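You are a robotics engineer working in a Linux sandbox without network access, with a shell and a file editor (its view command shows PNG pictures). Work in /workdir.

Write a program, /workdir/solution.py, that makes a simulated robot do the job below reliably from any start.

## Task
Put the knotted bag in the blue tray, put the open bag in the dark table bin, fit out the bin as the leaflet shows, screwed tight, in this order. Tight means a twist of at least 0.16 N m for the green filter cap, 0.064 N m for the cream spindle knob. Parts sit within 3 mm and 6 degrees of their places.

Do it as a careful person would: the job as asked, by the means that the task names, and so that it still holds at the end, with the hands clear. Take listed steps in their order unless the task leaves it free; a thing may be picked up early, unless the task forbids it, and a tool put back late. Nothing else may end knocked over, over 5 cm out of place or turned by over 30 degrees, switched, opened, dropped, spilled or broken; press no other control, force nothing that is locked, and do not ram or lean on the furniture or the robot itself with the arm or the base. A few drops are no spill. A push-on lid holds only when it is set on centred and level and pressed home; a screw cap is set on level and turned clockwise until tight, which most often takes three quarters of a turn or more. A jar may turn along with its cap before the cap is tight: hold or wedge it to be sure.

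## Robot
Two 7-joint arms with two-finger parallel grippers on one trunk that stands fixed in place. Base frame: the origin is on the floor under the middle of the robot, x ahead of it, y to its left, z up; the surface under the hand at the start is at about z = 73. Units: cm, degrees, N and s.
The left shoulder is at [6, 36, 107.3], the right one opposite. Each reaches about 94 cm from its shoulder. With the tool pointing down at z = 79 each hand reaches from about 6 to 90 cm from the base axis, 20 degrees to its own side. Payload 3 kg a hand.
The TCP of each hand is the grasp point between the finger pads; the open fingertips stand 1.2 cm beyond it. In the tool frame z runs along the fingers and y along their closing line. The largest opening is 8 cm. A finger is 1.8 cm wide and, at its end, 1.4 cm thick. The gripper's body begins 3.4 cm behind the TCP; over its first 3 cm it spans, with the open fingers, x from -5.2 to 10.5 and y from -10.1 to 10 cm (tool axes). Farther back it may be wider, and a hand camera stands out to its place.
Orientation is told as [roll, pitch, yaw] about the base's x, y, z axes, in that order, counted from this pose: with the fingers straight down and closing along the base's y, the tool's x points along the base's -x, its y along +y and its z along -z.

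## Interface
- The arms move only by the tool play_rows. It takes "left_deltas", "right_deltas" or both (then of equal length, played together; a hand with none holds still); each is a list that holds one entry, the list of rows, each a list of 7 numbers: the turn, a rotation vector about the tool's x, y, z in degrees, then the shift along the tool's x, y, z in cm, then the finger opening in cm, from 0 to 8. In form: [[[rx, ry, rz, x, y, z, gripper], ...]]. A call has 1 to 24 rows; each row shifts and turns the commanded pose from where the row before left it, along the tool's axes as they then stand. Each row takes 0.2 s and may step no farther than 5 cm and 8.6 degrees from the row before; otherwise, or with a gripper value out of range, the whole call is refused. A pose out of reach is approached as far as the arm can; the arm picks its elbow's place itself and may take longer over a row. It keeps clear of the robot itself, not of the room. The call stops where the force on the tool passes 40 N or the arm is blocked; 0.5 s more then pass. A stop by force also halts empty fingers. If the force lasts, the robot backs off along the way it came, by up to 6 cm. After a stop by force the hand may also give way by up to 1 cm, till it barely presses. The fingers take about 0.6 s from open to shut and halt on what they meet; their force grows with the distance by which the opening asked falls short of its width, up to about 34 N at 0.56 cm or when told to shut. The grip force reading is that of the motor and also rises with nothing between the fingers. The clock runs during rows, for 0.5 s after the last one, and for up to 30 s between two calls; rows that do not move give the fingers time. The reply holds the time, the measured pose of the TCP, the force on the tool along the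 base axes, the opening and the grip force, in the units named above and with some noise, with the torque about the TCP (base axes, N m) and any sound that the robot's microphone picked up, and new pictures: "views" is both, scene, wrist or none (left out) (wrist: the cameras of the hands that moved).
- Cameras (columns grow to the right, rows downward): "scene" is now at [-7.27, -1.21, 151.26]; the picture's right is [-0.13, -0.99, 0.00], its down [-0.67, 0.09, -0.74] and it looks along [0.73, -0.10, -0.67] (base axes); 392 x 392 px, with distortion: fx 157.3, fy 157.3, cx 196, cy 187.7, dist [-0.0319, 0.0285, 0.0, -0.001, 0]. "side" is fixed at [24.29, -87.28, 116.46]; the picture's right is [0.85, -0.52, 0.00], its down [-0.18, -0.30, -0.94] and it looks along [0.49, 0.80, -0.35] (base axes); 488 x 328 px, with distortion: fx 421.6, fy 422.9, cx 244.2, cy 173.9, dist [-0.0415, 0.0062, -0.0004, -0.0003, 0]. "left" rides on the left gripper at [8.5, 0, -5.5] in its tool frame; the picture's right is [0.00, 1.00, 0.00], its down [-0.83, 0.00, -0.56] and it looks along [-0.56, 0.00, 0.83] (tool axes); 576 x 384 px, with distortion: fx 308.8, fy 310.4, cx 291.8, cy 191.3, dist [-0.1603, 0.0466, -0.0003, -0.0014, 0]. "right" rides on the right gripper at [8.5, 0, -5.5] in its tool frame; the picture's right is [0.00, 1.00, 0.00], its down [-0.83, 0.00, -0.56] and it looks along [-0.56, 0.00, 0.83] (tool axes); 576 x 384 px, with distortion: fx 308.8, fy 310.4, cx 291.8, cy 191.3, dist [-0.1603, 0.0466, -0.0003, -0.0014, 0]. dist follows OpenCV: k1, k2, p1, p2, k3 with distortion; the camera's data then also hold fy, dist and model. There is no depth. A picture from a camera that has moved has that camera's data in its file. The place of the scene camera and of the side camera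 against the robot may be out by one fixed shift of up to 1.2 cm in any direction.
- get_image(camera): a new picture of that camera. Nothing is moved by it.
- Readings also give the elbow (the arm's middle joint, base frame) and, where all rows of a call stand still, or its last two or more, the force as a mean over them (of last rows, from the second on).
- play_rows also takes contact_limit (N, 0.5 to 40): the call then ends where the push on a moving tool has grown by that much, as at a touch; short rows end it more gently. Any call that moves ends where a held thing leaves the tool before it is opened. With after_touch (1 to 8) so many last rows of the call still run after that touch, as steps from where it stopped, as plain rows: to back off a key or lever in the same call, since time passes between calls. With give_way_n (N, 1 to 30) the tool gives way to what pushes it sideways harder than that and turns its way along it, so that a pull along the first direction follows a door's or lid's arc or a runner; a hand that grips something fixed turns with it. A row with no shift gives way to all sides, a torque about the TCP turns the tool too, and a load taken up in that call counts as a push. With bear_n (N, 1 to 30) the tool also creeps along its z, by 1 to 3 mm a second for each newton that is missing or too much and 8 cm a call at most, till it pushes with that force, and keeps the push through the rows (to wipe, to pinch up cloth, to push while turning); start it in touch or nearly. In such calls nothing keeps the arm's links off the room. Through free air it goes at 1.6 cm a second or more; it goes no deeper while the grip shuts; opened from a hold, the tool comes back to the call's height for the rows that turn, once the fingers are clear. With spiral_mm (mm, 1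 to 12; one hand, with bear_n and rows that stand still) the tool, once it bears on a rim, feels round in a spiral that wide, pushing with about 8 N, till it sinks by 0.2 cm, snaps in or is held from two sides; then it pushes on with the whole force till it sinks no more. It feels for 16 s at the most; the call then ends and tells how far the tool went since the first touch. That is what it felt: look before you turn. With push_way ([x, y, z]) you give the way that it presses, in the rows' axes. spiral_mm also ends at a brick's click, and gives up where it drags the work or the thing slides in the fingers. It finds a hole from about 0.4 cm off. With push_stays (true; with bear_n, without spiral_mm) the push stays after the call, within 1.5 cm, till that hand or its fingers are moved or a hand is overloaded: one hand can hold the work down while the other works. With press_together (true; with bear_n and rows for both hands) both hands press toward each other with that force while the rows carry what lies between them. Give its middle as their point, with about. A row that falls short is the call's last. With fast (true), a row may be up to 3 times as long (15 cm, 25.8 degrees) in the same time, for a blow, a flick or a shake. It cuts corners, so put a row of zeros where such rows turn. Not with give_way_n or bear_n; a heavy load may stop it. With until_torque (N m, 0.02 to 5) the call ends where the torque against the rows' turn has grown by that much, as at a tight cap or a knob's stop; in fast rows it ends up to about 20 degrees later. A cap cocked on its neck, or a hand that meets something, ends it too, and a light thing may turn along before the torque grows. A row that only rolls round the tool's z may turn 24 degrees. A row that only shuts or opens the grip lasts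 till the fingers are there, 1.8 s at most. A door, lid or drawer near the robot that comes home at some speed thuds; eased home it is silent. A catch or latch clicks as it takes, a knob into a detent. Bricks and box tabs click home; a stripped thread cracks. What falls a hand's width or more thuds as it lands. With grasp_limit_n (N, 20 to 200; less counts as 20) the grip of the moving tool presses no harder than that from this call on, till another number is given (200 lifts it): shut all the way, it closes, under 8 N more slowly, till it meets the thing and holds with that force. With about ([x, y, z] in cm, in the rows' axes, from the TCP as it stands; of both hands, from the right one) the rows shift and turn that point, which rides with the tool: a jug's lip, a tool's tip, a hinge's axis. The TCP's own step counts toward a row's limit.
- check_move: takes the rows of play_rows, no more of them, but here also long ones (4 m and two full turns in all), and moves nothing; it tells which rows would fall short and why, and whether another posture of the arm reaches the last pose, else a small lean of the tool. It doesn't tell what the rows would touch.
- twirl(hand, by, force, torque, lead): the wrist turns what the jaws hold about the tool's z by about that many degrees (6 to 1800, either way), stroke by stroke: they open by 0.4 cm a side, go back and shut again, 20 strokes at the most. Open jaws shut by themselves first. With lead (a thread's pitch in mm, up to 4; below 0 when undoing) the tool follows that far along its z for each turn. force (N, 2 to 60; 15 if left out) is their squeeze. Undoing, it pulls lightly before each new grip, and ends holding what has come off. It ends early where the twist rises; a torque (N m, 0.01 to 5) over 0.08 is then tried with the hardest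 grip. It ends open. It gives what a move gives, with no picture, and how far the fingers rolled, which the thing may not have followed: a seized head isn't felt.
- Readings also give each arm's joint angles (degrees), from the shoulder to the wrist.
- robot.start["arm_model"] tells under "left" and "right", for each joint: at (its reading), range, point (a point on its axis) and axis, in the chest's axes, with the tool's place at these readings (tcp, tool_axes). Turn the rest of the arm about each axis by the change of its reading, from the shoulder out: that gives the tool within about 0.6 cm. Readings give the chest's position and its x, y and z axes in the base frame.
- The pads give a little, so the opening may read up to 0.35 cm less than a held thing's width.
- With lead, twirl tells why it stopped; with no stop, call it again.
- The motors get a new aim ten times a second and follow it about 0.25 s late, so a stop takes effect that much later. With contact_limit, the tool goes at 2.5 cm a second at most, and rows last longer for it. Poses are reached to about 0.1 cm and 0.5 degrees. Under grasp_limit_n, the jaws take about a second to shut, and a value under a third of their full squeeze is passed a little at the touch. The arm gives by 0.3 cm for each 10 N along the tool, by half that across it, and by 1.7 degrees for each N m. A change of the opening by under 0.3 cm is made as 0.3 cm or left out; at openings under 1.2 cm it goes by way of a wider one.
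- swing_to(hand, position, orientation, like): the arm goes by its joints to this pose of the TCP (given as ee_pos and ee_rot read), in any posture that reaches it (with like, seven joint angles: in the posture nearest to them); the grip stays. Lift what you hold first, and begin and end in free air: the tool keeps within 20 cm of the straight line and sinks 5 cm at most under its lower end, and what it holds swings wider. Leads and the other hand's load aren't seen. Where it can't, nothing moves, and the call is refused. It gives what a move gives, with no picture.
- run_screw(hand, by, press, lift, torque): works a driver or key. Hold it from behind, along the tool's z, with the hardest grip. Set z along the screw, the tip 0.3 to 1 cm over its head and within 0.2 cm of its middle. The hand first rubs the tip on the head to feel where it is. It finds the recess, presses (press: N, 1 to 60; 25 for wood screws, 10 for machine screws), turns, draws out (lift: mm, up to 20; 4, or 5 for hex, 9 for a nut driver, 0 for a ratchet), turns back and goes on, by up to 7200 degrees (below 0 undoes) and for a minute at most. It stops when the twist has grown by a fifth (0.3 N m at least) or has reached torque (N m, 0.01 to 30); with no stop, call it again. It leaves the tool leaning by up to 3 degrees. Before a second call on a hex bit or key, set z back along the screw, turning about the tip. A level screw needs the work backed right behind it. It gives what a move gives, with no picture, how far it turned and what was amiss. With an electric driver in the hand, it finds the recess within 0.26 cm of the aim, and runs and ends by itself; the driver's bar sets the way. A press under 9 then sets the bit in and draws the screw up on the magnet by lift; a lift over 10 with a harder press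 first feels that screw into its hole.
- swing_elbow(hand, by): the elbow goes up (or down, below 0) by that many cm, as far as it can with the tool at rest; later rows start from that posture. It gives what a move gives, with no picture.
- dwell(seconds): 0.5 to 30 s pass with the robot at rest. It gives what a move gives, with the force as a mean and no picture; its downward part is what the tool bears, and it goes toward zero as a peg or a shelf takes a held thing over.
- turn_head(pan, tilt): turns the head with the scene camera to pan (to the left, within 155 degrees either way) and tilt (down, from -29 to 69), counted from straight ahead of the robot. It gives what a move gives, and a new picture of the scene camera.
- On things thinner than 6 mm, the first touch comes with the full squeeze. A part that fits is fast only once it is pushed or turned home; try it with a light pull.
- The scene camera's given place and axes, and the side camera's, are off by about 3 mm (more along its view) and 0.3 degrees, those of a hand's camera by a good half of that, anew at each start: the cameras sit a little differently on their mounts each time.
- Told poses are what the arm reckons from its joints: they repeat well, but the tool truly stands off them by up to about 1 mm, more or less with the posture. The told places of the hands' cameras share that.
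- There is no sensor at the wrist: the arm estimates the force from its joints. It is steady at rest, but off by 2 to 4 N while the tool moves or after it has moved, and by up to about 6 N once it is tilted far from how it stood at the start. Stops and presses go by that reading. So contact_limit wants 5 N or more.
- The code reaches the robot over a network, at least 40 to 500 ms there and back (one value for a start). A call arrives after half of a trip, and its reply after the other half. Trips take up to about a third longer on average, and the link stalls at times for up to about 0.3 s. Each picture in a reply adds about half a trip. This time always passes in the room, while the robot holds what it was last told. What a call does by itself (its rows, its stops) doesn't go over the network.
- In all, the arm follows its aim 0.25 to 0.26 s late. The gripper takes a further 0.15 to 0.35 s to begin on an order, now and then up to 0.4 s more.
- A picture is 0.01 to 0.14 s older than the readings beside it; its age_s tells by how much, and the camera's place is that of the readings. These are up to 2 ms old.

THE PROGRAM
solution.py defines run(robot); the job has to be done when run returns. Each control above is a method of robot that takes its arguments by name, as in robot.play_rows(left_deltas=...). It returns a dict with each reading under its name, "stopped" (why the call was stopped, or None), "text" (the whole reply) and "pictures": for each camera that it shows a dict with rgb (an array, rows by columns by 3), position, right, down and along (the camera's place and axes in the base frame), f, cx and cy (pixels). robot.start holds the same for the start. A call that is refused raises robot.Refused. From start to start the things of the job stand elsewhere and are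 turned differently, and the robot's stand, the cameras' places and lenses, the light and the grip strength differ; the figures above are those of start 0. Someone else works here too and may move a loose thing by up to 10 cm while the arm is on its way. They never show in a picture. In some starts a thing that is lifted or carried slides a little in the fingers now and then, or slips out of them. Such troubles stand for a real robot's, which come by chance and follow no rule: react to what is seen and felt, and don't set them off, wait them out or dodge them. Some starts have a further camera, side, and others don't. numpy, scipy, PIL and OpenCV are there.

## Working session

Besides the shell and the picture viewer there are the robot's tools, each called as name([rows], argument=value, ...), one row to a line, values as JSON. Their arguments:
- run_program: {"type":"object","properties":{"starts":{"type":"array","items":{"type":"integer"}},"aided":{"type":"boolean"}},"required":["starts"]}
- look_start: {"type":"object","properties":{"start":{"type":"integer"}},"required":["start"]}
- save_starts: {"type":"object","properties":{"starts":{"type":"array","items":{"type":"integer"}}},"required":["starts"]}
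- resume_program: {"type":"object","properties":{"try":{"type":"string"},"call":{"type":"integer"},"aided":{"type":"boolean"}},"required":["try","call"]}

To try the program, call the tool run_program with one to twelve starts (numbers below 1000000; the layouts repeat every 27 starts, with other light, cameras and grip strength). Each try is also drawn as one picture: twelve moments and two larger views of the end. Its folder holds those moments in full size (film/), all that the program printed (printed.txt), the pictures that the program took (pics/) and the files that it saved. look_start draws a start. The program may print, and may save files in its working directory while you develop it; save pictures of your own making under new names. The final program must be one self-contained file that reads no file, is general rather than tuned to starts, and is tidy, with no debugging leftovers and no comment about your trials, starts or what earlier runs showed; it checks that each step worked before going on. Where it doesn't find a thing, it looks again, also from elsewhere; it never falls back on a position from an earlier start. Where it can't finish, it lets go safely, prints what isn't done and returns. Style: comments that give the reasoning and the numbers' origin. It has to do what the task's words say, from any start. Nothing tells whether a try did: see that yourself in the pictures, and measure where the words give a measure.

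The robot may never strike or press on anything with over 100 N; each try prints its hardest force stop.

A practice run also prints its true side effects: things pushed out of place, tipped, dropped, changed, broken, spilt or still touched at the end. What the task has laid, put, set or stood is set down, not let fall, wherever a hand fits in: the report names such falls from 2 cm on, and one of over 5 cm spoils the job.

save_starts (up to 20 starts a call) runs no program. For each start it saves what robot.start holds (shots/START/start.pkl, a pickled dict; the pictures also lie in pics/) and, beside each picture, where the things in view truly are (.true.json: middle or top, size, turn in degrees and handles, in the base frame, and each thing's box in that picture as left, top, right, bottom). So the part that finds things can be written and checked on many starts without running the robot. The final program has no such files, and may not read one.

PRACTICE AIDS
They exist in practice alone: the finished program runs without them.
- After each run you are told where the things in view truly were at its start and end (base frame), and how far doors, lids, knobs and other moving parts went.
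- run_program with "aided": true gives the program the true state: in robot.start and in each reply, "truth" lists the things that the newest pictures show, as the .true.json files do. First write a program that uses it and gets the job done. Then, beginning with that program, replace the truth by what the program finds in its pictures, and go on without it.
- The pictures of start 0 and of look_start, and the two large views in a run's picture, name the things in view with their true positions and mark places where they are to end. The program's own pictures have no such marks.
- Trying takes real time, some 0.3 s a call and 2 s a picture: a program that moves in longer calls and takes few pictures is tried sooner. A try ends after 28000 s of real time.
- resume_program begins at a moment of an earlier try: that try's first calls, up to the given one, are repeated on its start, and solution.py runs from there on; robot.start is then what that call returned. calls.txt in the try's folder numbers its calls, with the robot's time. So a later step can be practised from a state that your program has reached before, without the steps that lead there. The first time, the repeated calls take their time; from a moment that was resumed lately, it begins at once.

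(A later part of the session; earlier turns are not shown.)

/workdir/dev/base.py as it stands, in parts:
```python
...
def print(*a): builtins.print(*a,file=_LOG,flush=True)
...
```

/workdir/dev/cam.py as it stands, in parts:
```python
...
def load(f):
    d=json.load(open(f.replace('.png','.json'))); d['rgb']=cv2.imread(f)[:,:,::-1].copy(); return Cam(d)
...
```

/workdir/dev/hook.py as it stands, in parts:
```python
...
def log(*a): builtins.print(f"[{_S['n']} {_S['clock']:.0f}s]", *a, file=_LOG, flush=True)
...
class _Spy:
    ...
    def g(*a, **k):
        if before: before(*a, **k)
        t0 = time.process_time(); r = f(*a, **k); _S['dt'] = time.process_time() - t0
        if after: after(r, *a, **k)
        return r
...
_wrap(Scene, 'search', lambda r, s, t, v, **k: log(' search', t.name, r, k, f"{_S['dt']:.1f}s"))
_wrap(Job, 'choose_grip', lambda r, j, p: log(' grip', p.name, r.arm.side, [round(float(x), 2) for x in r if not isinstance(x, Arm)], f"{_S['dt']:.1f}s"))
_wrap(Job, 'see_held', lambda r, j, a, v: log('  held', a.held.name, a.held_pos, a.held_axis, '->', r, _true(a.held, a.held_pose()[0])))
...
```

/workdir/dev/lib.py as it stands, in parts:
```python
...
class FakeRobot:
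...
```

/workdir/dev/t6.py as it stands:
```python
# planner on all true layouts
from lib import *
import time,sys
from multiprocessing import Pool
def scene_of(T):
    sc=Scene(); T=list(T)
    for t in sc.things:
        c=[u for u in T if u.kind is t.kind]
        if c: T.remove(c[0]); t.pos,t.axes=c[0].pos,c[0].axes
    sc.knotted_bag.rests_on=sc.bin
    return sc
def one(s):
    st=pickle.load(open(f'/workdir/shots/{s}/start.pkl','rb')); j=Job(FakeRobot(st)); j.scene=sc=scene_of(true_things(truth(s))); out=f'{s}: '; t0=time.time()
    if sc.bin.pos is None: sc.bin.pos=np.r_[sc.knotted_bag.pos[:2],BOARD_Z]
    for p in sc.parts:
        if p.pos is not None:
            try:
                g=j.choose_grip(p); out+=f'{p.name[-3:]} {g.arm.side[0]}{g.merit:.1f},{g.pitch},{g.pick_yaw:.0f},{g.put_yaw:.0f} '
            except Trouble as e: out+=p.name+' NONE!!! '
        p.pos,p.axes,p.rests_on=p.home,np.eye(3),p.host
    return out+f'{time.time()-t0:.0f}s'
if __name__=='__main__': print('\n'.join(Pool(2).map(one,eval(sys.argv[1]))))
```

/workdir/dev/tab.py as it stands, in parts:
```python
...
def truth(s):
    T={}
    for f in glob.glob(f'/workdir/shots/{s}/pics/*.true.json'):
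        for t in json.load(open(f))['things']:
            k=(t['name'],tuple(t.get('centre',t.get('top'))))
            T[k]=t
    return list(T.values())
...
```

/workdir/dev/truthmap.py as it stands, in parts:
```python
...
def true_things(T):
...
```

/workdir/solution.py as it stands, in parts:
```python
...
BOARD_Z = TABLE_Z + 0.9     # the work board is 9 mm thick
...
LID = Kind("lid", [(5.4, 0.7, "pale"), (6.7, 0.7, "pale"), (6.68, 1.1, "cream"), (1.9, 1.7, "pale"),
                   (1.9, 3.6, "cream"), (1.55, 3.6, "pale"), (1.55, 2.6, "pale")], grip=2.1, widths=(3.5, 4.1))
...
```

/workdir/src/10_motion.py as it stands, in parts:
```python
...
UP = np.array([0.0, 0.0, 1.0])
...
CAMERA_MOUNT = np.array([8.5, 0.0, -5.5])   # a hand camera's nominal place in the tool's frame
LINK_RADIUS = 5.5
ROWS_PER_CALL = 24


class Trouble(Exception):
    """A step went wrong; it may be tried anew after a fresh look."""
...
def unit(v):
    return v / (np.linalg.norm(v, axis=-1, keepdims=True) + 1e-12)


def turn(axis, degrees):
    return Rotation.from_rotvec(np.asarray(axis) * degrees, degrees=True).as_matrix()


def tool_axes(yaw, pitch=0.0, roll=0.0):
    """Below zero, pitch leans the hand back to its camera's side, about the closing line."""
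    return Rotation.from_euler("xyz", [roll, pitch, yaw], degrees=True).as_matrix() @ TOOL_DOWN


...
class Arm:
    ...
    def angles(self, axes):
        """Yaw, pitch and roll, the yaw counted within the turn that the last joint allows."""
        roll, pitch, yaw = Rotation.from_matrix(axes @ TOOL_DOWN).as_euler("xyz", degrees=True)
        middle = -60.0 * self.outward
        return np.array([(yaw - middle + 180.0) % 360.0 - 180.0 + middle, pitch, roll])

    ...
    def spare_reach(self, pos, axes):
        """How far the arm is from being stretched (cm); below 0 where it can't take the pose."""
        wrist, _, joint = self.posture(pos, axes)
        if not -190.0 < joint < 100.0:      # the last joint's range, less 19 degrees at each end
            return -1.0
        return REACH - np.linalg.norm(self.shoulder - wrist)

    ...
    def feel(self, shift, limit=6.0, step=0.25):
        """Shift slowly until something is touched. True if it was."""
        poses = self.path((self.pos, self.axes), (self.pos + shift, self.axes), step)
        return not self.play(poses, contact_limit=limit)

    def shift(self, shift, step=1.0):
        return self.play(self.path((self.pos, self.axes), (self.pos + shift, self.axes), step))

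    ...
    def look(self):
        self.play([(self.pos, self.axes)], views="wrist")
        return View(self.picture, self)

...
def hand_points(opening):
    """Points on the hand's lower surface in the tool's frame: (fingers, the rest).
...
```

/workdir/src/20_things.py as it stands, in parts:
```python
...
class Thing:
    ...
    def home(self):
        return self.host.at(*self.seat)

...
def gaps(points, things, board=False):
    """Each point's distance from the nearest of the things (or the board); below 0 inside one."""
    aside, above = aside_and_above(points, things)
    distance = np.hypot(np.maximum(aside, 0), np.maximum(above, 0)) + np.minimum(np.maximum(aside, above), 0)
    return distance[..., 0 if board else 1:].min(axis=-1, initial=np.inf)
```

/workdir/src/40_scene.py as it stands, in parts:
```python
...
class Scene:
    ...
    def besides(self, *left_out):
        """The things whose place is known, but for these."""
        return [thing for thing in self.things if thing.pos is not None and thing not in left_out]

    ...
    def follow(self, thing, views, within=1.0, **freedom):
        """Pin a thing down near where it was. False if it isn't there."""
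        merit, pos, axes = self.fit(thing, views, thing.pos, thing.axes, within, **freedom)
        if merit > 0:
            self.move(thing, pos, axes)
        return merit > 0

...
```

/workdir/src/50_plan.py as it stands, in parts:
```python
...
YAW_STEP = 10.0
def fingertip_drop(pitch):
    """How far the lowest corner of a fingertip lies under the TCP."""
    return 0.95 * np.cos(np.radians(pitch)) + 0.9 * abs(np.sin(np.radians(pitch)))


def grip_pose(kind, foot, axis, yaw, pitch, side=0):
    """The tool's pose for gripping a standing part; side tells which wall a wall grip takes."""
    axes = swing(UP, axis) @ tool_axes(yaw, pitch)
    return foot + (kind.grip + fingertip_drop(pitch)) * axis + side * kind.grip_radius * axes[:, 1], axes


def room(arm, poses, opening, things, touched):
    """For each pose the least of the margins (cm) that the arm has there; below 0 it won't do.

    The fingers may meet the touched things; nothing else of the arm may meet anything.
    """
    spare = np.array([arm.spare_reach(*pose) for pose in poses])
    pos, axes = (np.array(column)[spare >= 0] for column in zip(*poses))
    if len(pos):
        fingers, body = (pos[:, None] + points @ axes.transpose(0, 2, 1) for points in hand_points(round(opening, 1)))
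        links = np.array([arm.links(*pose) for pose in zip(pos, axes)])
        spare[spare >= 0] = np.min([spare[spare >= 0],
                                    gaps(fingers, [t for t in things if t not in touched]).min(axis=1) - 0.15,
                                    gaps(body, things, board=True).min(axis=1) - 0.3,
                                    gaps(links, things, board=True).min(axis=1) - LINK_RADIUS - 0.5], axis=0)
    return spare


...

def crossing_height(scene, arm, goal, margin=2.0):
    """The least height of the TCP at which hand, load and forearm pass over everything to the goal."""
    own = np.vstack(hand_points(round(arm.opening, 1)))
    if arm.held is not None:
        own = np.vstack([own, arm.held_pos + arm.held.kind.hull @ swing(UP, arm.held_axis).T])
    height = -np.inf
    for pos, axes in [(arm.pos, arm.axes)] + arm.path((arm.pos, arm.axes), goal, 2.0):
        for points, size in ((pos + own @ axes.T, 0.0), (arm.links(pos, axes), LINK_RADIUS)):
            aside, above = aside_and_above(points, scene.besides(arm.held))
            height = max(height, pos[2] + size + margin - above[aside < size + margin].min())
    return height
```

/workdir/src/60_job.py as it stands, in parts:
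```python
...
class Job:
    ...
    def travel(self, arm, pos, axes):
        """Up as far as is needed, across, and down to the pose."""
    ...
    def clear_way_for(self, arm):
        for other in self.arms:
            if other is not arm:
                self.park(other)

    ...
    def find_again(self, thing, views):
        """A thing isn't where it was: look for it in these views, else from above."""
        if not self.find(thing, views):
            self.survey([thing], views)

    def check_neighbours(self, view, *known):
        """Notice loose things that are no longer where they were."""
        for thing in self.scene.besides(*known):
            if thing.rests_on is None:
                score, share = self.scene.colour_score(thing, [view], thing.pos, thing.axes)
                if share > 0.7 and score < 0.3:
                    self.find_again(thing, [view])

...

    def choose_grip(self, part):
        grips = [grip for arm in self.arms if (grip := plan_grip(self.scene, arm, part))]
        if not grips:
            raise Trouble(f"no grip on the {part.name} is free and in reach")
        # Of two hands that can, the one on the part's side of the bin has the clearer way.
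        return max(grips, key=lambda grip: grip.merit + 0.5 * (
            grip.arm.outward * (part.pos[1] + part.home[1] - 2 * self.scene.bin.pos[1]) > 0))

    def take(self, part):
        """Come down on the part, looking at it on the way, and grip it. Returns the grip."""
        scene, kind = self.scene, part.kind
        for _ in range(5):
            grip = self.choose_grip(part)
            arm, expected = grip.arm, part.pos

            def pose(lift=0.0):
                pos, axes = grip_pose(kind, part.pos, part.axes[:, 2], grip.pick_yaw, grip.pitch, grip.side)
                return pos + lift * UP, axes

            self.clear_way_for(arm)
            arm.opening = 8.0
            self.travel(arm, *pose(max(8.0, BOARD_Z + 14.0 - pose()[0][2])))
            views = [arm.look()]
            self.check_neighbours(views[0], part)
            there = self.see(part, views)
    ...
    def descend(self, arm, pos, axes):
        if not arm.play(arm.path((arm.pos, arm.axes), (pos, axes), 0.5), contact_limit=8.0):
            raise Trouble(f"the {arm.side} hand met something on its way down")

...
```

```bash
cd /workdir && python - <<'EOF'
p='src/50_plan.py'; s=open(p).read()
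a=s.index("def room("); b=s.index("def crossing_height")
s=s[:a]+'''def risk(arm, poses, opening, things, touched):
    """For each pose: 0 where the arm has plenty of room and reach, 1 or more where it has hardly
    any, infinite where it won't do. The fingers may meet the touched things."""
    spare = np.array([arm.spare_reach(*pose) for pose in poses])
    risks = np.full(len(poses), np.inf)
    pos, axes = (np.array(column)[spare >= 0] for column in zip(*poses))
    if len(pos):
        fingers, body = (pos[:, None] + points @ axes.transpose(0, 2, 1) for points in hand_points(round(opening, 1)))
        links = np.array([arm.links(*pose) for pose in zip(pos, axes)])
        margins = np.array([0.3 + 0.7 * spare[spare >= 0],
                            1.5 * (gaps(fingers, [t for t in things if t not in touched]).min(axis=1) - 0.1),
                            gaps(body, things, board=True).min(axis=1) - 0.3,
                            gaps(links, things, board=True).min(axis=1) - LINK_RADIUS - 0.5])
        risks[spare >= 0] = np.where(margins < 0, np.inf, np.exp(-np.abs(margins) / 0.5)).sum(axis=0)
    return risks


def yaws_of(arm):
    return np.arange(-170.0, 171.0, YAW_STEP) - 60.0 * arm.outward


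def seat_risks(scene, arm, part, pitch, side=0):
    """The risk, for each yaw, of holding the part in its seat and opening the jaws there."""
    # The fingers reach into the drum or grip just over the seat; only its neighbours are in their way.
    touched = [thing for thing in scene.besides(part)
               if thing is part.host or np.linalg.norm((thing.pos - part.home)[:2]) < 2]
    poses = [grip_pose(part.kind, part.home, UP, yaw, pitch, side) for yaw in yaws_of(arm)]
    return risk(arm, poses, part.kind.widths[1] + 0.8, scene.besides(part), touched)


def longest_stroke(arm, risks):
    """The first and the last yaw of the longest clockwise turn that stays well in the clear."""
    runs = [[yaw for yaw, _ in run] for clear, run in itertools.groupby(zip(yaws_of(arm), risks), lambda x: x[1] < 0.5)
            if clear]
    run = max(runs, key=len, default=[0.0])
    middle, half = np.mean(run), min(np.ptp(run) / 2, 70.0)
    return middle + half, middle - half


Grip = collections.namedtuple("Grip", "cost arm pitch side opening pick_yaw put_yaw")


def plan_grip(scene, arm, part):
    """The best way for this arm to take a standing part and set it in its seat, or None.

    The parts are round, so the yaw may differ between taking and setting; the pitch may not.
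    """
    kind, yaws, grips = part.kind, yaws_of(arm), []
    turning = 0.0006 * np.abs(yaws[:, None] - yaws) + 0.0003 * np.abs(yaws[:, None] - arm.angles(arm.axes)[0])
    for pitch, side in itertools.product(range(-40, 31, 5), (-1, 1) if kind.grip_radius else (0,)):
        put = seat_risks(scene, arm, part, pitch, side)
        if kind in TIGHT:
            first, last = longest_stroke(arm, put)
            put = np.where(np.abs(yaws - first + 1) < YAW_STEP / 2, 40.0 / (first - last + 1e-3), np.inf)
        if put.min() > 3:
            continue
        for spare in (2.6, 1.2):
            opening = kind.widths[1] + spare
            pick = risk(arm, [grip_pose(kind, part.pos, part.axes[:, 2], yaw, pitch, side) for yaw in yaws],
                        opening, scene.besides(), [part, part.rests_on, part.base])
            costs = pick[:, None] + put + turning + 0.006 * abs(pitch) + 0.1 * (2.6 - spare)
            i, j = np.unravel_index(costs.argmin(), costs.shape)
            if np.isfinite(costs[i, j]):
                grips.append(Grip(costs[i, j], arm, pitch, side, opening, yaws[i], yaws[j]))
    return min(grips, key=lambda grip: grip.cost, default=None)


'''+s[b:]
open(p,'w').write(s)
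p='src/60_job.py'; s=open(p).read()
a=s.index("    def choose_grip("); b=s.index("    def take(")
s=s[:a]+'''    def arms_for(self, part):
        """Both arms, first the one on the side of the bin where the part and its seat are."""
        on_left = part.pos[1] + part.home[1] > 2 * self.scene.bin.pos[1]
        return self.arms if on_left else self.arms[::-1]

    def choose_grip(self, part):
        return next((grip for arm in self.arms_for(part) if (grip := plan_grip(self.scene, arm, part))), None)

    def draw_nearer(self, part):
        """Slide the lid toward the robot, with the fingertips on its near edge, till a grip is in reach."""
        scene, arm = self.scene, self.arms_for(part)[0]
        plan = plan_drag(scene, arm, part) if part.kind is LID else None
        if plan is None:
            raise Trouble(f"no grip on the {part.name} is free and in reach")
        spot, way, axes = plan
        self.clear_way_for(arm)
        arm.opening = 8.0
        self.travel(arm, part.pos + spot + 12.0 * UP, axes)
        views = [arm.look()]
        self.check_neighbours(views[0], part)
        if not scene.follow(part, views):
            return self.find_again(part, views)
        arm.opening = 2.0
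        self.descend(arm, part.pos + spot + 0.8 * UP, axes)
        if not arm.feel(-1.4 * UP):
            raise Trouble(f"the fingertips do not meet the {part.name}")
        arm.shift(-6.0 * GIVE * UP)
        arm.shift(way, step=0.5)
        arm.shift((2.0 + 6.0 * GIVE) * UP)
        part.pos = part.pos + way

'''+s[b:]
s=s.replace('''            grip = self.choose_grip(part)
            arm, expected''','''            grip = self.choose_grip(part)
            if grip is None:
                self.draw_nearer(part)
                continue
            arm, expected''')
open(p,'w').write(s)
p='src/50_plan.py'; s=open(p).read()
s=s.replace('''def crossing_height''','''def plan_drag(scene, arm, lid):
    """Where to press on the lid (from its foot), the way to draw it, and the tool's axes; or None."""
    toward = unit((arm.shoulder - lid.pos) * [1, 1, 0])
    heading = np.degrees(np.arctan2(-toward[1], -toward[0]))
    start, others = lid.pos, scene.besides(lid)
    for length, veer in itertools.product((4, 6, 8, 11, 14, 18), (0, 20, -20, 40, -40)):
        way = length * turn(UP, veer) @ toward
        track = start + np.linspace(0.2, 1, 9)[:, None] * way
        if gaps(track, others).min() < min(lid.kind.radius + 0.5, gaps(start, others)):
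            continue
        options = []
        for pitch, yaw in itertools.product(range(0, -41, -5), heading + np.array([0, 30, -30])):
            # 5.3 cm from the middle the lid is 1.3 cm high.
            spot, axes = 5.3 * unit(way) + (1.3 + fingertip_drop(pitch)) * UP, tool_axes(yaw, pitch)
            poses = [(start + spot + share * way, axes) for share in (0, 0.5, 1)]
            options.append((risk(arm, poses, 2.0, scene.besides(), [lid]).max() - 0.006 * pitch, spot, axes))
        cost, spot, axes = min(options, key=lambda option: option[0])
        if np.isfinite(cost):
            lid.pos = start + 0.8 * way     # with some allowance for its lagging behind the fingers
            grip, lid.pos = plan_grip(scene, arm, lid), start
            if grip and grip.cost < 0.8:
                return spot, way, axes
    return None


def crossing_height''')
open(p,'w').write(s)
p='src/10_motion.py'; s=open(p).read()
s=s.replace("LINK_RADIUS = 5.5\n","LINK_RADIUS = 5.5\nGIVE = 0.047                                # cm that the arm yields for each N of a push down\n")
open(p,'w').write(s)
p='dev/t6.py'; s=open(p).read()
a=s.index("            try:"); b=s.index("        p.pos,p.axes,p.rests_on")
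s=s[:a]+'''            g=j.choose_grip(p)
            if g is None and p.kind is LID:
                d=plan_drag(sc,j.arms[0],p)
                if d: p.pos=p.pos+d[1]; out+=f'DRAG{d[1][:2]}{j.arms[0].angles(d[2]).round()}'; g=j.choose_grip(p)
            out+=f'{p.name[-3:]} {g.arm.side[0]}{g.cost:.1f},{g.pitch},{g.pick_yaw:.0f},{g.put_yaw:.0f}' if g else p.name+' NONE!!!'
            out+=f'>{longest_stroke(g.arm,seat_risks(sc,g.arm,p,g.pitch))[1]:.0f} ' if g and p.kind in TIGHT else ' '
'''+s[b:]
open(p,'w').write(s)
p='dev/hook.py'; s=open(p).read()
s=s.replace("log(' grip', p.name, r.arm.side, [round(float(x), 2) for x in r if","log(' grip', p.name, r and r.arm.side, [round(float(x), 2) for x in r or () if")
open(p,'w').write(s)
EOF
cd dev; time python t6.py "[0,1,5,6,9,10,11,13,23,26]" 2>&1 | tail -30
```

```text
0: bag l0.4,-15,0,0 bag l0.7,0,30,30 ing l0.0,0,20,20 DRAG[-3.04  2.6 ][ 9. -5.  0.]lid l0.4,-15,20,10 ter r0.0,0,0,0 cap r0.3,0,140,140>0 oll r0.3,-35,60,100 oll r0.6,-25,-40,70 nob r1.1,25,130,-40>-110 nob r1.6,-30,80,110>30 ush r0.1,0,80,80 tle r0.0,0,70,70 13s
1: bag l0.3,0,0,0 bag l0.7,0,30,30 ing l0.0,0,20,20 lid l0.2,-10,10,10 ter r0.1,-15,60,60 cap r0.5,-10,40,90>-30 oll r0.3,-35,90,90 oll r0.7,-25,-30,70 nob r1.2,-25,90,110>70 nob r0.8,-25,10,110>40 ush r0.1,0,0,80 tle r0.0,0,70,70 11s
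5: bag l0.4,0,0,0 bag l0.7,0,30,30 ing l0.4,30,-160,-160 lid NONE!!! ter r0.2,-25,30,30 cap r0.7,-30,30,80>-20 oll r0.7,-35,60,80 oll r1.2,-25,-50,70 spindle knob NONE!!! nob r1.3,30,80,-70>-110 ush r0.1,0,80,80 tle r0.1,-15,60,60 9s
6: bag l0.3,0,0,0 bag l0.7,0,30,30 ing l0.1,0,10,10 lid l0.3,-15,10,10 ter r0.3,15,-100,-80 cap r0.4,0,120,150>10 oll r0.3,-35,100,100 oll r0.7,-25,50,70 nob r1.0,30,-70,-60>-110 nob r0.8,-25,110,110>40 ush r0.1,0,80,80 tle r0.0,0,70,70 11s
9: bag l0.4,-15,-10,-10 bag l0.7,0,50,50 ing l0.1,0,-120,-120 lid NONE!!! ter r0.2,-10,-20,0 cap r0.4,-10,40,90>-40 oll r0.4,-35,60,90 oll r0.8,-25,-60,70 nob r1.6,30,-90,-80>-110 nob r0.8,-25,20,110>40 ush r0.1,0,80,80 tle r0.1,-5,60,60 11s
10: bag l0.3,0,0,0 bag l0.7,0,30,30 ing l0.0,0,60,60 lid l0.3,-15,10,10 ter r0.0,-5,0,0 cap r0.4,-5,-30,110>-25 oll r0.3,-35,100,100 oll r1.0,-25,90,70 nob r1.0,-25,20,120>70 nob r1.2,-30,80,110>30 ush r0.1,0,40,80 tle r0.0,0,70,70 11s
11: bag l0.4,-15,-10,-10 bag l0.7,0,50,50 ing l0.6,5,60,60 lid NONE!!! ter r0.3,20,50,160 cap r0.4,-10,60,90>-40 oll r0.4,-35,90,90 oll r0.4,-30,-40,80 nob r1.7,30,160,-80>-110 nob r0.8,-25,90,110>40 ush r0.2,-15,0,70 tle r0.1,-5,60,60 10s
13: bag l0.3,0,0,0 bag l0.7,0,30,30 ing l0.0,0,60,60 lid l0.3,-15,10,10 ter r0.1,-5,50,50 cap r0.3,0,140,150>10 oll r0.3,-35,90,100 oll r0.8,-25,150,70 nob r1.5,25,40,-60>-100 nob r0.8,-25,110,110>40 ush r0.1,0,80,80 tle r0.0,0,70,70 11s
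23: bag l0.4,0,0,0 bag l0.7,0,30,30 ing l0.0,0,20,20 lid l0.9,-20,10,10 ter r0.1,0,-40,-40 cap r0.4,0,-30,140>0 oll r0.3,-35,100,100 oll r0.6,-25,-50,70 nob r0.9,25,-60,-50>-110 nob r1.3,25,70,-70>-110 ush r0.1,0,60,80 tle r0.0,0,70,70 11s
26: bag l0.4,0,0,0 bag l0.7,0,30,30 ing l0.2,15,-150,-150 lid NONE!!! ter r0.3,-25,40,40 cap r0.9,-20,-20,60>0 oll r0.7,-35,60,80 oll r0.5,-30,-40,80 spindle knob NONE!!! nob r0.9,-25,40,100>40 ush r0.1,0,50,80 tle r0.1,-15,60,60 9s
real	1m3.647s
user	1m36.696s
sys	0m11.094s
```

```bash
cd /workdir/dev && cat > t7.py <<'EOF'
from t6 import *
def margins(arm,pose,opening,things,touched):
    pos,axes=pose; f,b=(pos+p@axes.T for p in hand_points(round(opening,1))); gb=gaps(b,things,board=True)
    return arm.spare_reach(*pose),gaps(f,[t for t in things if t not in touched]).min(),gb.min(),gaps(arm.links(*pose),things,board=True).min()-LINK_RADIUS
def setup(s,upto):
    st=pickle.load(open(f'/workdir/shots/{s}/start.pkl','rb')); j=Job(FakeRobot(st)); j.scene=sc=scene_of(true_things(truth(s)))
    if sc.bin.pos is None: sc.bin.pos=np.r_[sc.knotted_bag.pos[:2],BOARD_Z]
    for p in sc.parts[:upto]: p.pos,p.axes,p.rests_on=p.home,np.eye(3),p.host
    return j,sc,sc.parts[upto]
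def table(arm,sc,p,foot,things,touched,pitches,yaws):
    print('    ',*['%6d'%y for y in yaws])
    for pitch in pitches:
        print('%4d'%pitch,end=' ')
        for yaw in yaws:
            m=margins(arm,grip_pose(p.kind,foot,UP,yaw,pitch),p.kind.widths[1]+.8,things,touched); i=np.argmin(m); print('%5.1f%s'%(m[i],'RFBL'[i]),end=' ')
        print()
if __name__=='__main__':
    j,sc,p=setup(5,8); table(j.arms[1],sc,p,p.home,sc.besides(p),[sc.bin,sc.parts[6]],range(-55,-10,5),range(10,130,10))
    for s in(5,9):
        j,sc,p=setup(s,3); table(j.arms[0],sc,p,p.pos,sc.besides(),[p],range(-40,-10,5),range(-70,60,10))
        for L in(4,8,11,14):
            w=L*unit((j.arms[0].shoulder-p.pos)*[1,1,0]); p.pos=p.pos+w; print(L,gaps(p.pos,sc.besides(p)),plan_grip(sc,j.arms[0],p)); p.pos=p.pos-w
EOF
python t7.py | sed 's/np.float64//g'
```

```text
         10     20     30     40     50     60     70     80     90    100    110    120
 -55  -4.4B  -3.6B  -2.7B  -1.3B   0.2F   0.4F   0.7F   1.2F   0.0R  -1.9R  -4.8R  -7.8R 
 -50  -4.4B  -3.6B  -2.5B  -1.6B   0.1B   0.4F   0.7F   1.2F   0.1R  -1.8R  -4.4R  -7.2R 
 -45  -4.5B  -3.7B  -2.5R  -1.9B  -0.2B   0.4F   0.7F   1.2F   0.1R  -1.7R  -4.1R  -6.7R 
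 -40  -4.5B  -3.6B  -2.5B  -2.0B  -0.6B   0.4F   0.7F   1.2F   0.0R  -1.7R  -3.9R  -6.2R 
 -35  -4.4B  -3.5B  -2.7B  -2.3B  -0.9B   0.4F   0.8F   1.2F  -0.1R  -1.7R  -3.7R  -5.7R 
 -30  -4.3B  -3.3B  -2.9B  -2.3B  -1.2B   0.2B   0.8F   1.0R  -0.3R  -1.8R  -3.5R  -5.3R 
 -25  -4.1B  -3.2B  -2.9B  -2.4B  -1.6B  -0.1B   0.8B   0.5R  -0.6R  -1.9R  -3.4R  -4.9R 
 -20  -3.8B  -3.4B  -3.2B  -2.5B  -1.9B  -0.5B   0.3B  -0.1R  -1.0R  -2.1R  -3.3R  -4.5R 
 -15  -3.6B  -3.4B  -3.1B  -2.6B  -2.1B  -0.8B  -0.1B  -0.8R  -1.5R  -2.4R  -3.3R  -4.2R 
        -70    -60    -50    -40    -30    -20    -10      0     10     20     30     40     50
 -40  -4.7L  -2.9L  -1.5L   0.3R  -0.3B  -1.2B  -2.6B  -3.2B  -2.0B  -1.9L  -2.2L  -2.3B  -2.3B 
 -35  -3.7L  -2.8L  -2.0L  -0.8L  -0.3B  -1.2B  -2.5B  -2.7B  -1.4B  -0.7L  -1.6B  -2.4B  -2.5R 
 -30  -2.8R  -2.8L  -1.9L  -1.5L  -1.1L  -1.1L  -2.3B  -2.2B  -0.8B   0.0R  -1.6B  -2.4B  -2.8R 
 -25  -3.2R  -2.2R  -1.3R  -1.2L  -1.0L  -1.2B  -2.1B  -1.6B  -0.2B  -0.6R  -1.5B  -2.3B  -3.2R 
 -20  -3.7R  -2.9R  -2.1R  -1.5R  -1.1R  -1.2B  -1.7B  -1.0B  -1.1R  -1.5R  -2.1R  -2.8R  -3.7R 
 -15  -4.3R  -3.7R  -3.1R  -2.6R  -2.3R  -2.1R  -2.0R  -2.1R  -2.3R  -2.6R  -3.1R  -3.6R  -4.3R 
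4 6.0501227 Grip(cost=(1.5023343171469299), arm=<lib.Arm object at 0x7f4afad54050>, pitch=-10, side=0, opening=6.699999999999999, pick_yaw=(20.0), put_yaw=(20.0))
8 6.677452 Grip(cost=(0.16740229335131424), arm=<lib.Arm object at 0x7f4afad54050>, pitch=0, side=0, opening=6.699999999999999, pick_yaw=(-100.0), put_yaw=(-100.0))
11 7.1939964 Grip(cost=(0.11341949922060784), arm=<lib.Arm object at 0x7f4afad54050>, pitch=0, side=0, opening=6.699999999999999, pick_yaw=(-90.0), put_yaw=(-90.0))
14 7.03946 Grip(cost=(0.14676025701704964), arm=<lib.Arm object at 0x7f4afad54050>, pitch=5, side=0, opening=6.699999999999999, pick_yaw=(-90.0), put_yaw=(-130.0))
        -70    -60    -50    -40    -30    -20    -10      0     10     20     30     40     50
 -40  -5.1L  -4.1L  -3.4L  -2.4L  -2.2L  -3.0L  -2.8L  -3.2B  -2.0B  -1.9L  -2.4R  -3.8R  -5.5R 
 -35  -4.1L  -4.5L  -4.0L  -3.1L  -2.9L  -2.9L  -2.5B  -2.7B  -1.4B  -1.8R  -2.8R  -4.1R  -5.7R 
 -30  -4.2R  -3.3L  -3.5L  -3.3L  -2.5L  -2.0L  -2.3B  -2.2B  -1.7R  -2.4R  -3.4R  -4.5R  -5.9R 
 -25  -4.7R  -3.8R  -3.0R  -2.4R  -2.1R  -1.9R  -2.1B  -2.1R  -2.6R  -3.2R  -4.0R  -5.0R  -6.2R 
 -20  -5.4R  -4.6R  -3.9R  -3.4R  -3.1R  -3.0R  -3.0R  -3.2R  -3.6R  -4.1R  -4.8R  -5.6R  -6.6R 
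 -15  -6.1R  -5.5R  -5.0R  -4.6R  -4.3R  -4.2R  -4.2R  -4.4R  -4.7R  -5.1R  -5.7R  -6.3R  -7.0R 
4 6.4990487 None
8 7.554859 Grip(cost=(1.0598523602145906), arm=<lib.Arm object at 0x7f4afb357100>, pitch=-10, side=0, opening=6.699999999999999, pick_yaw=(40.0), put_yaw=(-20.0))
11 6.8225336 Grip(cost=(0.30931284178991514), arm=<lib.Arm object at 0x7f4afb357100>, pitch=10, side=0, opening=6.699999999999999, pick_yaw=(-100.0), put_yaw=(-200.0))
14 5.503997 Grip(cost=(0.24320845141533456), arm=<lib.Arm object at 0x7f4afb357100>, pitch=15, side=0, opening=6.699999999999999, pick_yaw=(-90.0), put_yaw=(-190.0))
```

```bash
cd /workdir/dev && cat > t8.py <<'EOF'
from t7 import *
for s in(5,9):
    j,sc,p=setup(s,3); arm=j.arms[0]; toward=unit((arm.shoulder-p.pos)*[1,1,0])
    for veer in(0,-15,-30,-45):
        w=turn(UP,veer)@toward; print(s,veer,gaps(p.pos+np.arange(0,16,2.)[:,None]*w,sc.besides(p)))
    table(arm,sc,p,p.pos+5.3*turn(UP,-20)@toward-0.8*UP,sc.besides(),[p],range(-30,5,5),range(-120,70,10))
    table(arm,sc,p,p.pos+13.3*turn(UP,-20)@toward-0.8*UP,sc.besides(),[p],range(-30,5,5),range(-120,70,10))
EOF
python t8.py
```

```text
5 0 [7.15 6.31 6.05 6.33 6.68 7.02 7.37 7.04]
5 -15 [7.15 6.83 7.08 7.83 8.4  6.58 4.9  3.57]
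5 -30 [7.15 7.35 8.05 9.15 8.15 6.18 4.23 2.36]
5 -45 [ 7.15  7.84  8.93 10.3   8.94  7.41  6.15  5.  ]
       -120   -110   -100    -90    -80    -70    -60    -50    -40    -30    -20    -10      0     10     20     30     40     50     60
 -30  -6.4R  -4.7R  -3.0R  -1.9L  -4.4L  -5.3L  -4.8L  -3.1L  -1.5L  -0.6L  -0.8L  -3.3L  -4.2L  -2.9B  -2.4B  -0.7B  -0.7B  -2.3B  -2.8B 
 -25  -5.5R  -4.1R  -2.7R  -1.6L  -3.4L  -4.4L  -4.7L  -4.1L  -3.2L  -2.7L  -3.0L  -3.8L  -3.3L  -2.5B  -1.7B  -0.0B  -0.6B  -2.2B  -2.7B 
 -20  -4.7R  -3.5R  -2.4R  -1.3R  -2.2L  -3.1L  -3.6L  -3.8L  -3.7L  -3.5L  -3.3L  -2.9L  -2.0L  -2.0B  -1.0B   0.7B  -0.6B  -2.1B  -2.5B 
 -15  -3.9R  -3.0R  -2.1R  -1.3R  -0.9L  -1.6L  -2.1L  -2.3L  -2.4L  -2.3L  -2.0L  -1.5L  -1.6B  -1.5B  -0.3B   1.5B  -0.4B  -1.8B  -2.2B 
 -10  -3.1R  -2.5R  -2.0R  -1.4R  -0.8R  -0.3R  -0.3L  -0.5L  -0.5L  -0.4L  -0.3B  -0.8B  -1.3B  -0.8B   0.5B   0.7R  -0.2B  -1.5B  -1.8B 
  -5  -2.4R  -2.1R  -1.8R  -1.5R  -1.3R  -1.0R  -0.8R  -0.6R  -0.5B  -0.3R  -0.3B  -0.8B  -0.9B  -0.2R  -0.3R  -0.5R  -0.7R  -1.1B  -1.3B 
   0  -1.8R  -1.8R  -1.8R  -1.8R  -1.8R  -1.8R  -1.8R  -1.8R  -1.8R  -1.8R  -1.8R  -1.8R  -1.8R  -1.8R  -1.8R  -1.8R  -1.8R  -1.8R  -1.8R 
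       -120   -110   -100    -90    -80    -70    -60    -50    -40    -30    -20    -10      0     10     20     30     40     50     60
 -30  -2.8B  -3.0B  -1.8L  -2.1L  -1.8L  -1.6B  -3.3B  -3.9B  -3.6B  -1.8B  -1.5B  -0.6B  -1.5B  -2.9B  -2.7B  -2.3B  -1.7B  -1.4B  -1.0R 
 -25  -2.7B  -2.7B  -1.7L  -2.0L  -1.9L  -1.6B  -3.4B  -3.6B  -3.6B  -1.8B  -0.6B  -0.4B  -1.1B  -2.5B  -2.6B  -2.2B  -1.9B  -1.4B  -1.0R 
 -20  -2.6B  -2.2B  -1.4L  -1.8L  -1.8L  -1.6B  -2.9B  -3.0B  -3.0B  -1.8B  -0.0B  -0.2L  -1.0L  -2.0B  -2.5B  -2.3B  -2.0B  -1.5B  -0.9B 
 -15  -2.5B  -1.7B  -1.0L  -1.3L  -1.5L  -1.5L  -2.8B  -3.1B  -2.9B  -1.7B  -0.8L  -1.0L  -1.0L  -1.5B  -2.4B  -2.3B  -2.1B  -1.6B  -1.1B 
 -10  -2.3B  -1.2B  -0.5L  -0.8L  -1.0L  -1.4B  -2.4B  -3.0B  -2.7B  -1.6B  -1.1L  -0.9L  -0.8L  -1.2B  -2.2B  -2.4B  -2.1B  -1.8B  -1.4B 
  -5  -2.1B  -1.0B   0.0L  -0.1L  -0.2L  -1.3B  -2.1B  -2.1B  -2.1B  -1.5B  -0.4L  -0.3L  -0.1L  -1.0B  -2.0B  -2.4B  -2.2B  -2.0B  -1.7B 
   0  -1.9B  -0.9B   0.5L   0.5L   0.3B  -0.8B  -1.2B  -1.2B  -1.2B  -0.8B   0.1B   0.5L   0.5L  -0.7B  -1.8B  -2.2B  -2.2B  -2.2B  -1.9B 
9 0 [7.15 6.53 6.5  6.99 7.55 7.48 6.26 5.5 ]
9 -15 [7.15 7.06 7.51 8.42 8.16 6.19 4.26 2.42]
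9 -30 [7.15 7.56 8.45 9.67 8.37 6.54 4.83 3.39]
9 -45 [ 7.15  8.03  9.27 10.74  9.53  8.29  7.3   6.34]
       -120   -110   -100    -90    -80    -70    -60    -50    -40    -30    -20    -10      0     10     20     30     40     50     60
 -30  -7.5R  -5.8R  -4.1R  -2.5R  -2.7L  -5.1L  -6.4L  -5.8L  -4.7L  -4.4L  -5.6L  -5.3L  -2.9L  -2.3B  -1.8B  -0.2B  -0.4L  -1.8B  -2.5R 
 -25  -6.8R  -5.4R  -4.0R  -2.6R  -2.0L  -4.0L  -5.3L  -5.6L  -5.8L  -5.8L  -5.3L  -4.2L  -2.5L  -1.9B  -1.2B   0.5B  -0.3R  -1.7B  -2.6R 
 -20  -6.2R  -5.0R  -3.8R  -2.7R  -1.7R  -2.5L  -3.6L  -4.2L  -4.3L  -4.2L  -3.6L  -2.8L  -1.6L  -1.4B  -0.5B  -0.0R  -0.8R  -1.7R  -2.8R 
 -15  -5.5R  -4.7R  -3.8R  -3.0R  -2.2R  -1.4R  -1.6L  -2.1L  -2.2L  -2.1L  -1.7L  -1.1L  -1.1B  -0.9B  -0.3R  -0.8R  -1.4R  -2.2R  -3.0R 
 -10  -5.0R  -4.4R  -3.8R  -3.2R  -2.7R  -2.2R  -1.8R  -1.4R  -1.1R  -1.0R  -0.9R  -0.9R  -1.0R  -1.2R  -1.4R  -1.8R  -2.2R  -2.7R  -3.2R 
  -5  -4.5R  -4.2R  -3.9R  -3.6R  -3.3R  -3.1R  -2.8R  -2.7R  -2.5R  -2.4R  -2.4R  -2.4R  -2.4R  -2.5R  -2.7R  -2.9R  -3.1R  -3.3R  -3.6R 
   0  -4.0R  -4.0R  -4.0R  -4.0R  -4.0R  -4.0R  -4.0R  -4.0R  -4.0R  -4.0R  -4.0R  -4.0R  -4.0R  -4.0R  -4.0R  -4.0R  -4.0R  -4.0R  -4.0R 
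       -120   -110   -100    -90    -80    -70    -60    -50    -40    -30    -20    -10      0     10     20     30     40     50     60
 -30  -2.6B  -3.0B  -2.7B  -1.7B  -1.5L  -1.5B  -2.3B  -3.5B  -3.4B  -3.1B  -1.5B  -2.9L  -2.2L  -1.8B  -3.0B  -3.1B  -2.4B  -1.6B  -1.4B 
 -25  -2.6B  -2.8B  -2.3B  -1.4L  -1.7L  -1.7L  -2.3B  -3.5B  -3.5B  -3.1B  -1.5B  -0.9L  -1.1L  -1.4B  -2.7B  -3.0B  -2.3B  -1.8B  -1.4B 
 -20  -2.7B  -2.7B  -1.8B  -1.4L  -1.8L  -1.9L  -2.3B  -3.4B  -3.2B  -3.1B  -1.5B  -1.6L  -1.5L  -1.1B  -2.2B  -2.9B  -2.2B  -1.9B  -1.5B 
 -15  -2.7B  -2.5B  -1.4B  -1.2L  -1.5L  -1.8L  -2.2B  -3.2B  -3.1B  -3.0B  -1.8L  -1.6L  -1.3L  -0.8B  -1.9B  -2.7B  -2.3B  -2.1B  -1.6B 
 -10  -2.5B  -2.3B  -1.2B  -0.8L  -1.0L  -1.2L  -2.1B  -3.0B  -2.8B  -2.3B  -1.4B  -1.0L  -0.7L  -0.4B  -1.6B  -2.5B  -2.4B  -2.2B  -1.8B 
  -5  -2.4B  -2.1B  -0.9B  -0.2L  -0.3L  -0.4B  -1.5B  -2.1B  -2.1B  -2.1B  -1.3B  -0.2L  -0.0L  -0.0B  -1.3B  -2.4B  -2.4B  -2.2B  -2.0B 
   0  -2.2B  -1.8B  -0.5B   0.6L   0.6L  -0.4B  -1.1B  -1.2B  -1.2B  -1.2B  -0.8B   0.4B   0.6L   0.4B  -1.0B  -2.2B  -2.2B  -2.2B  -2.2B 
```

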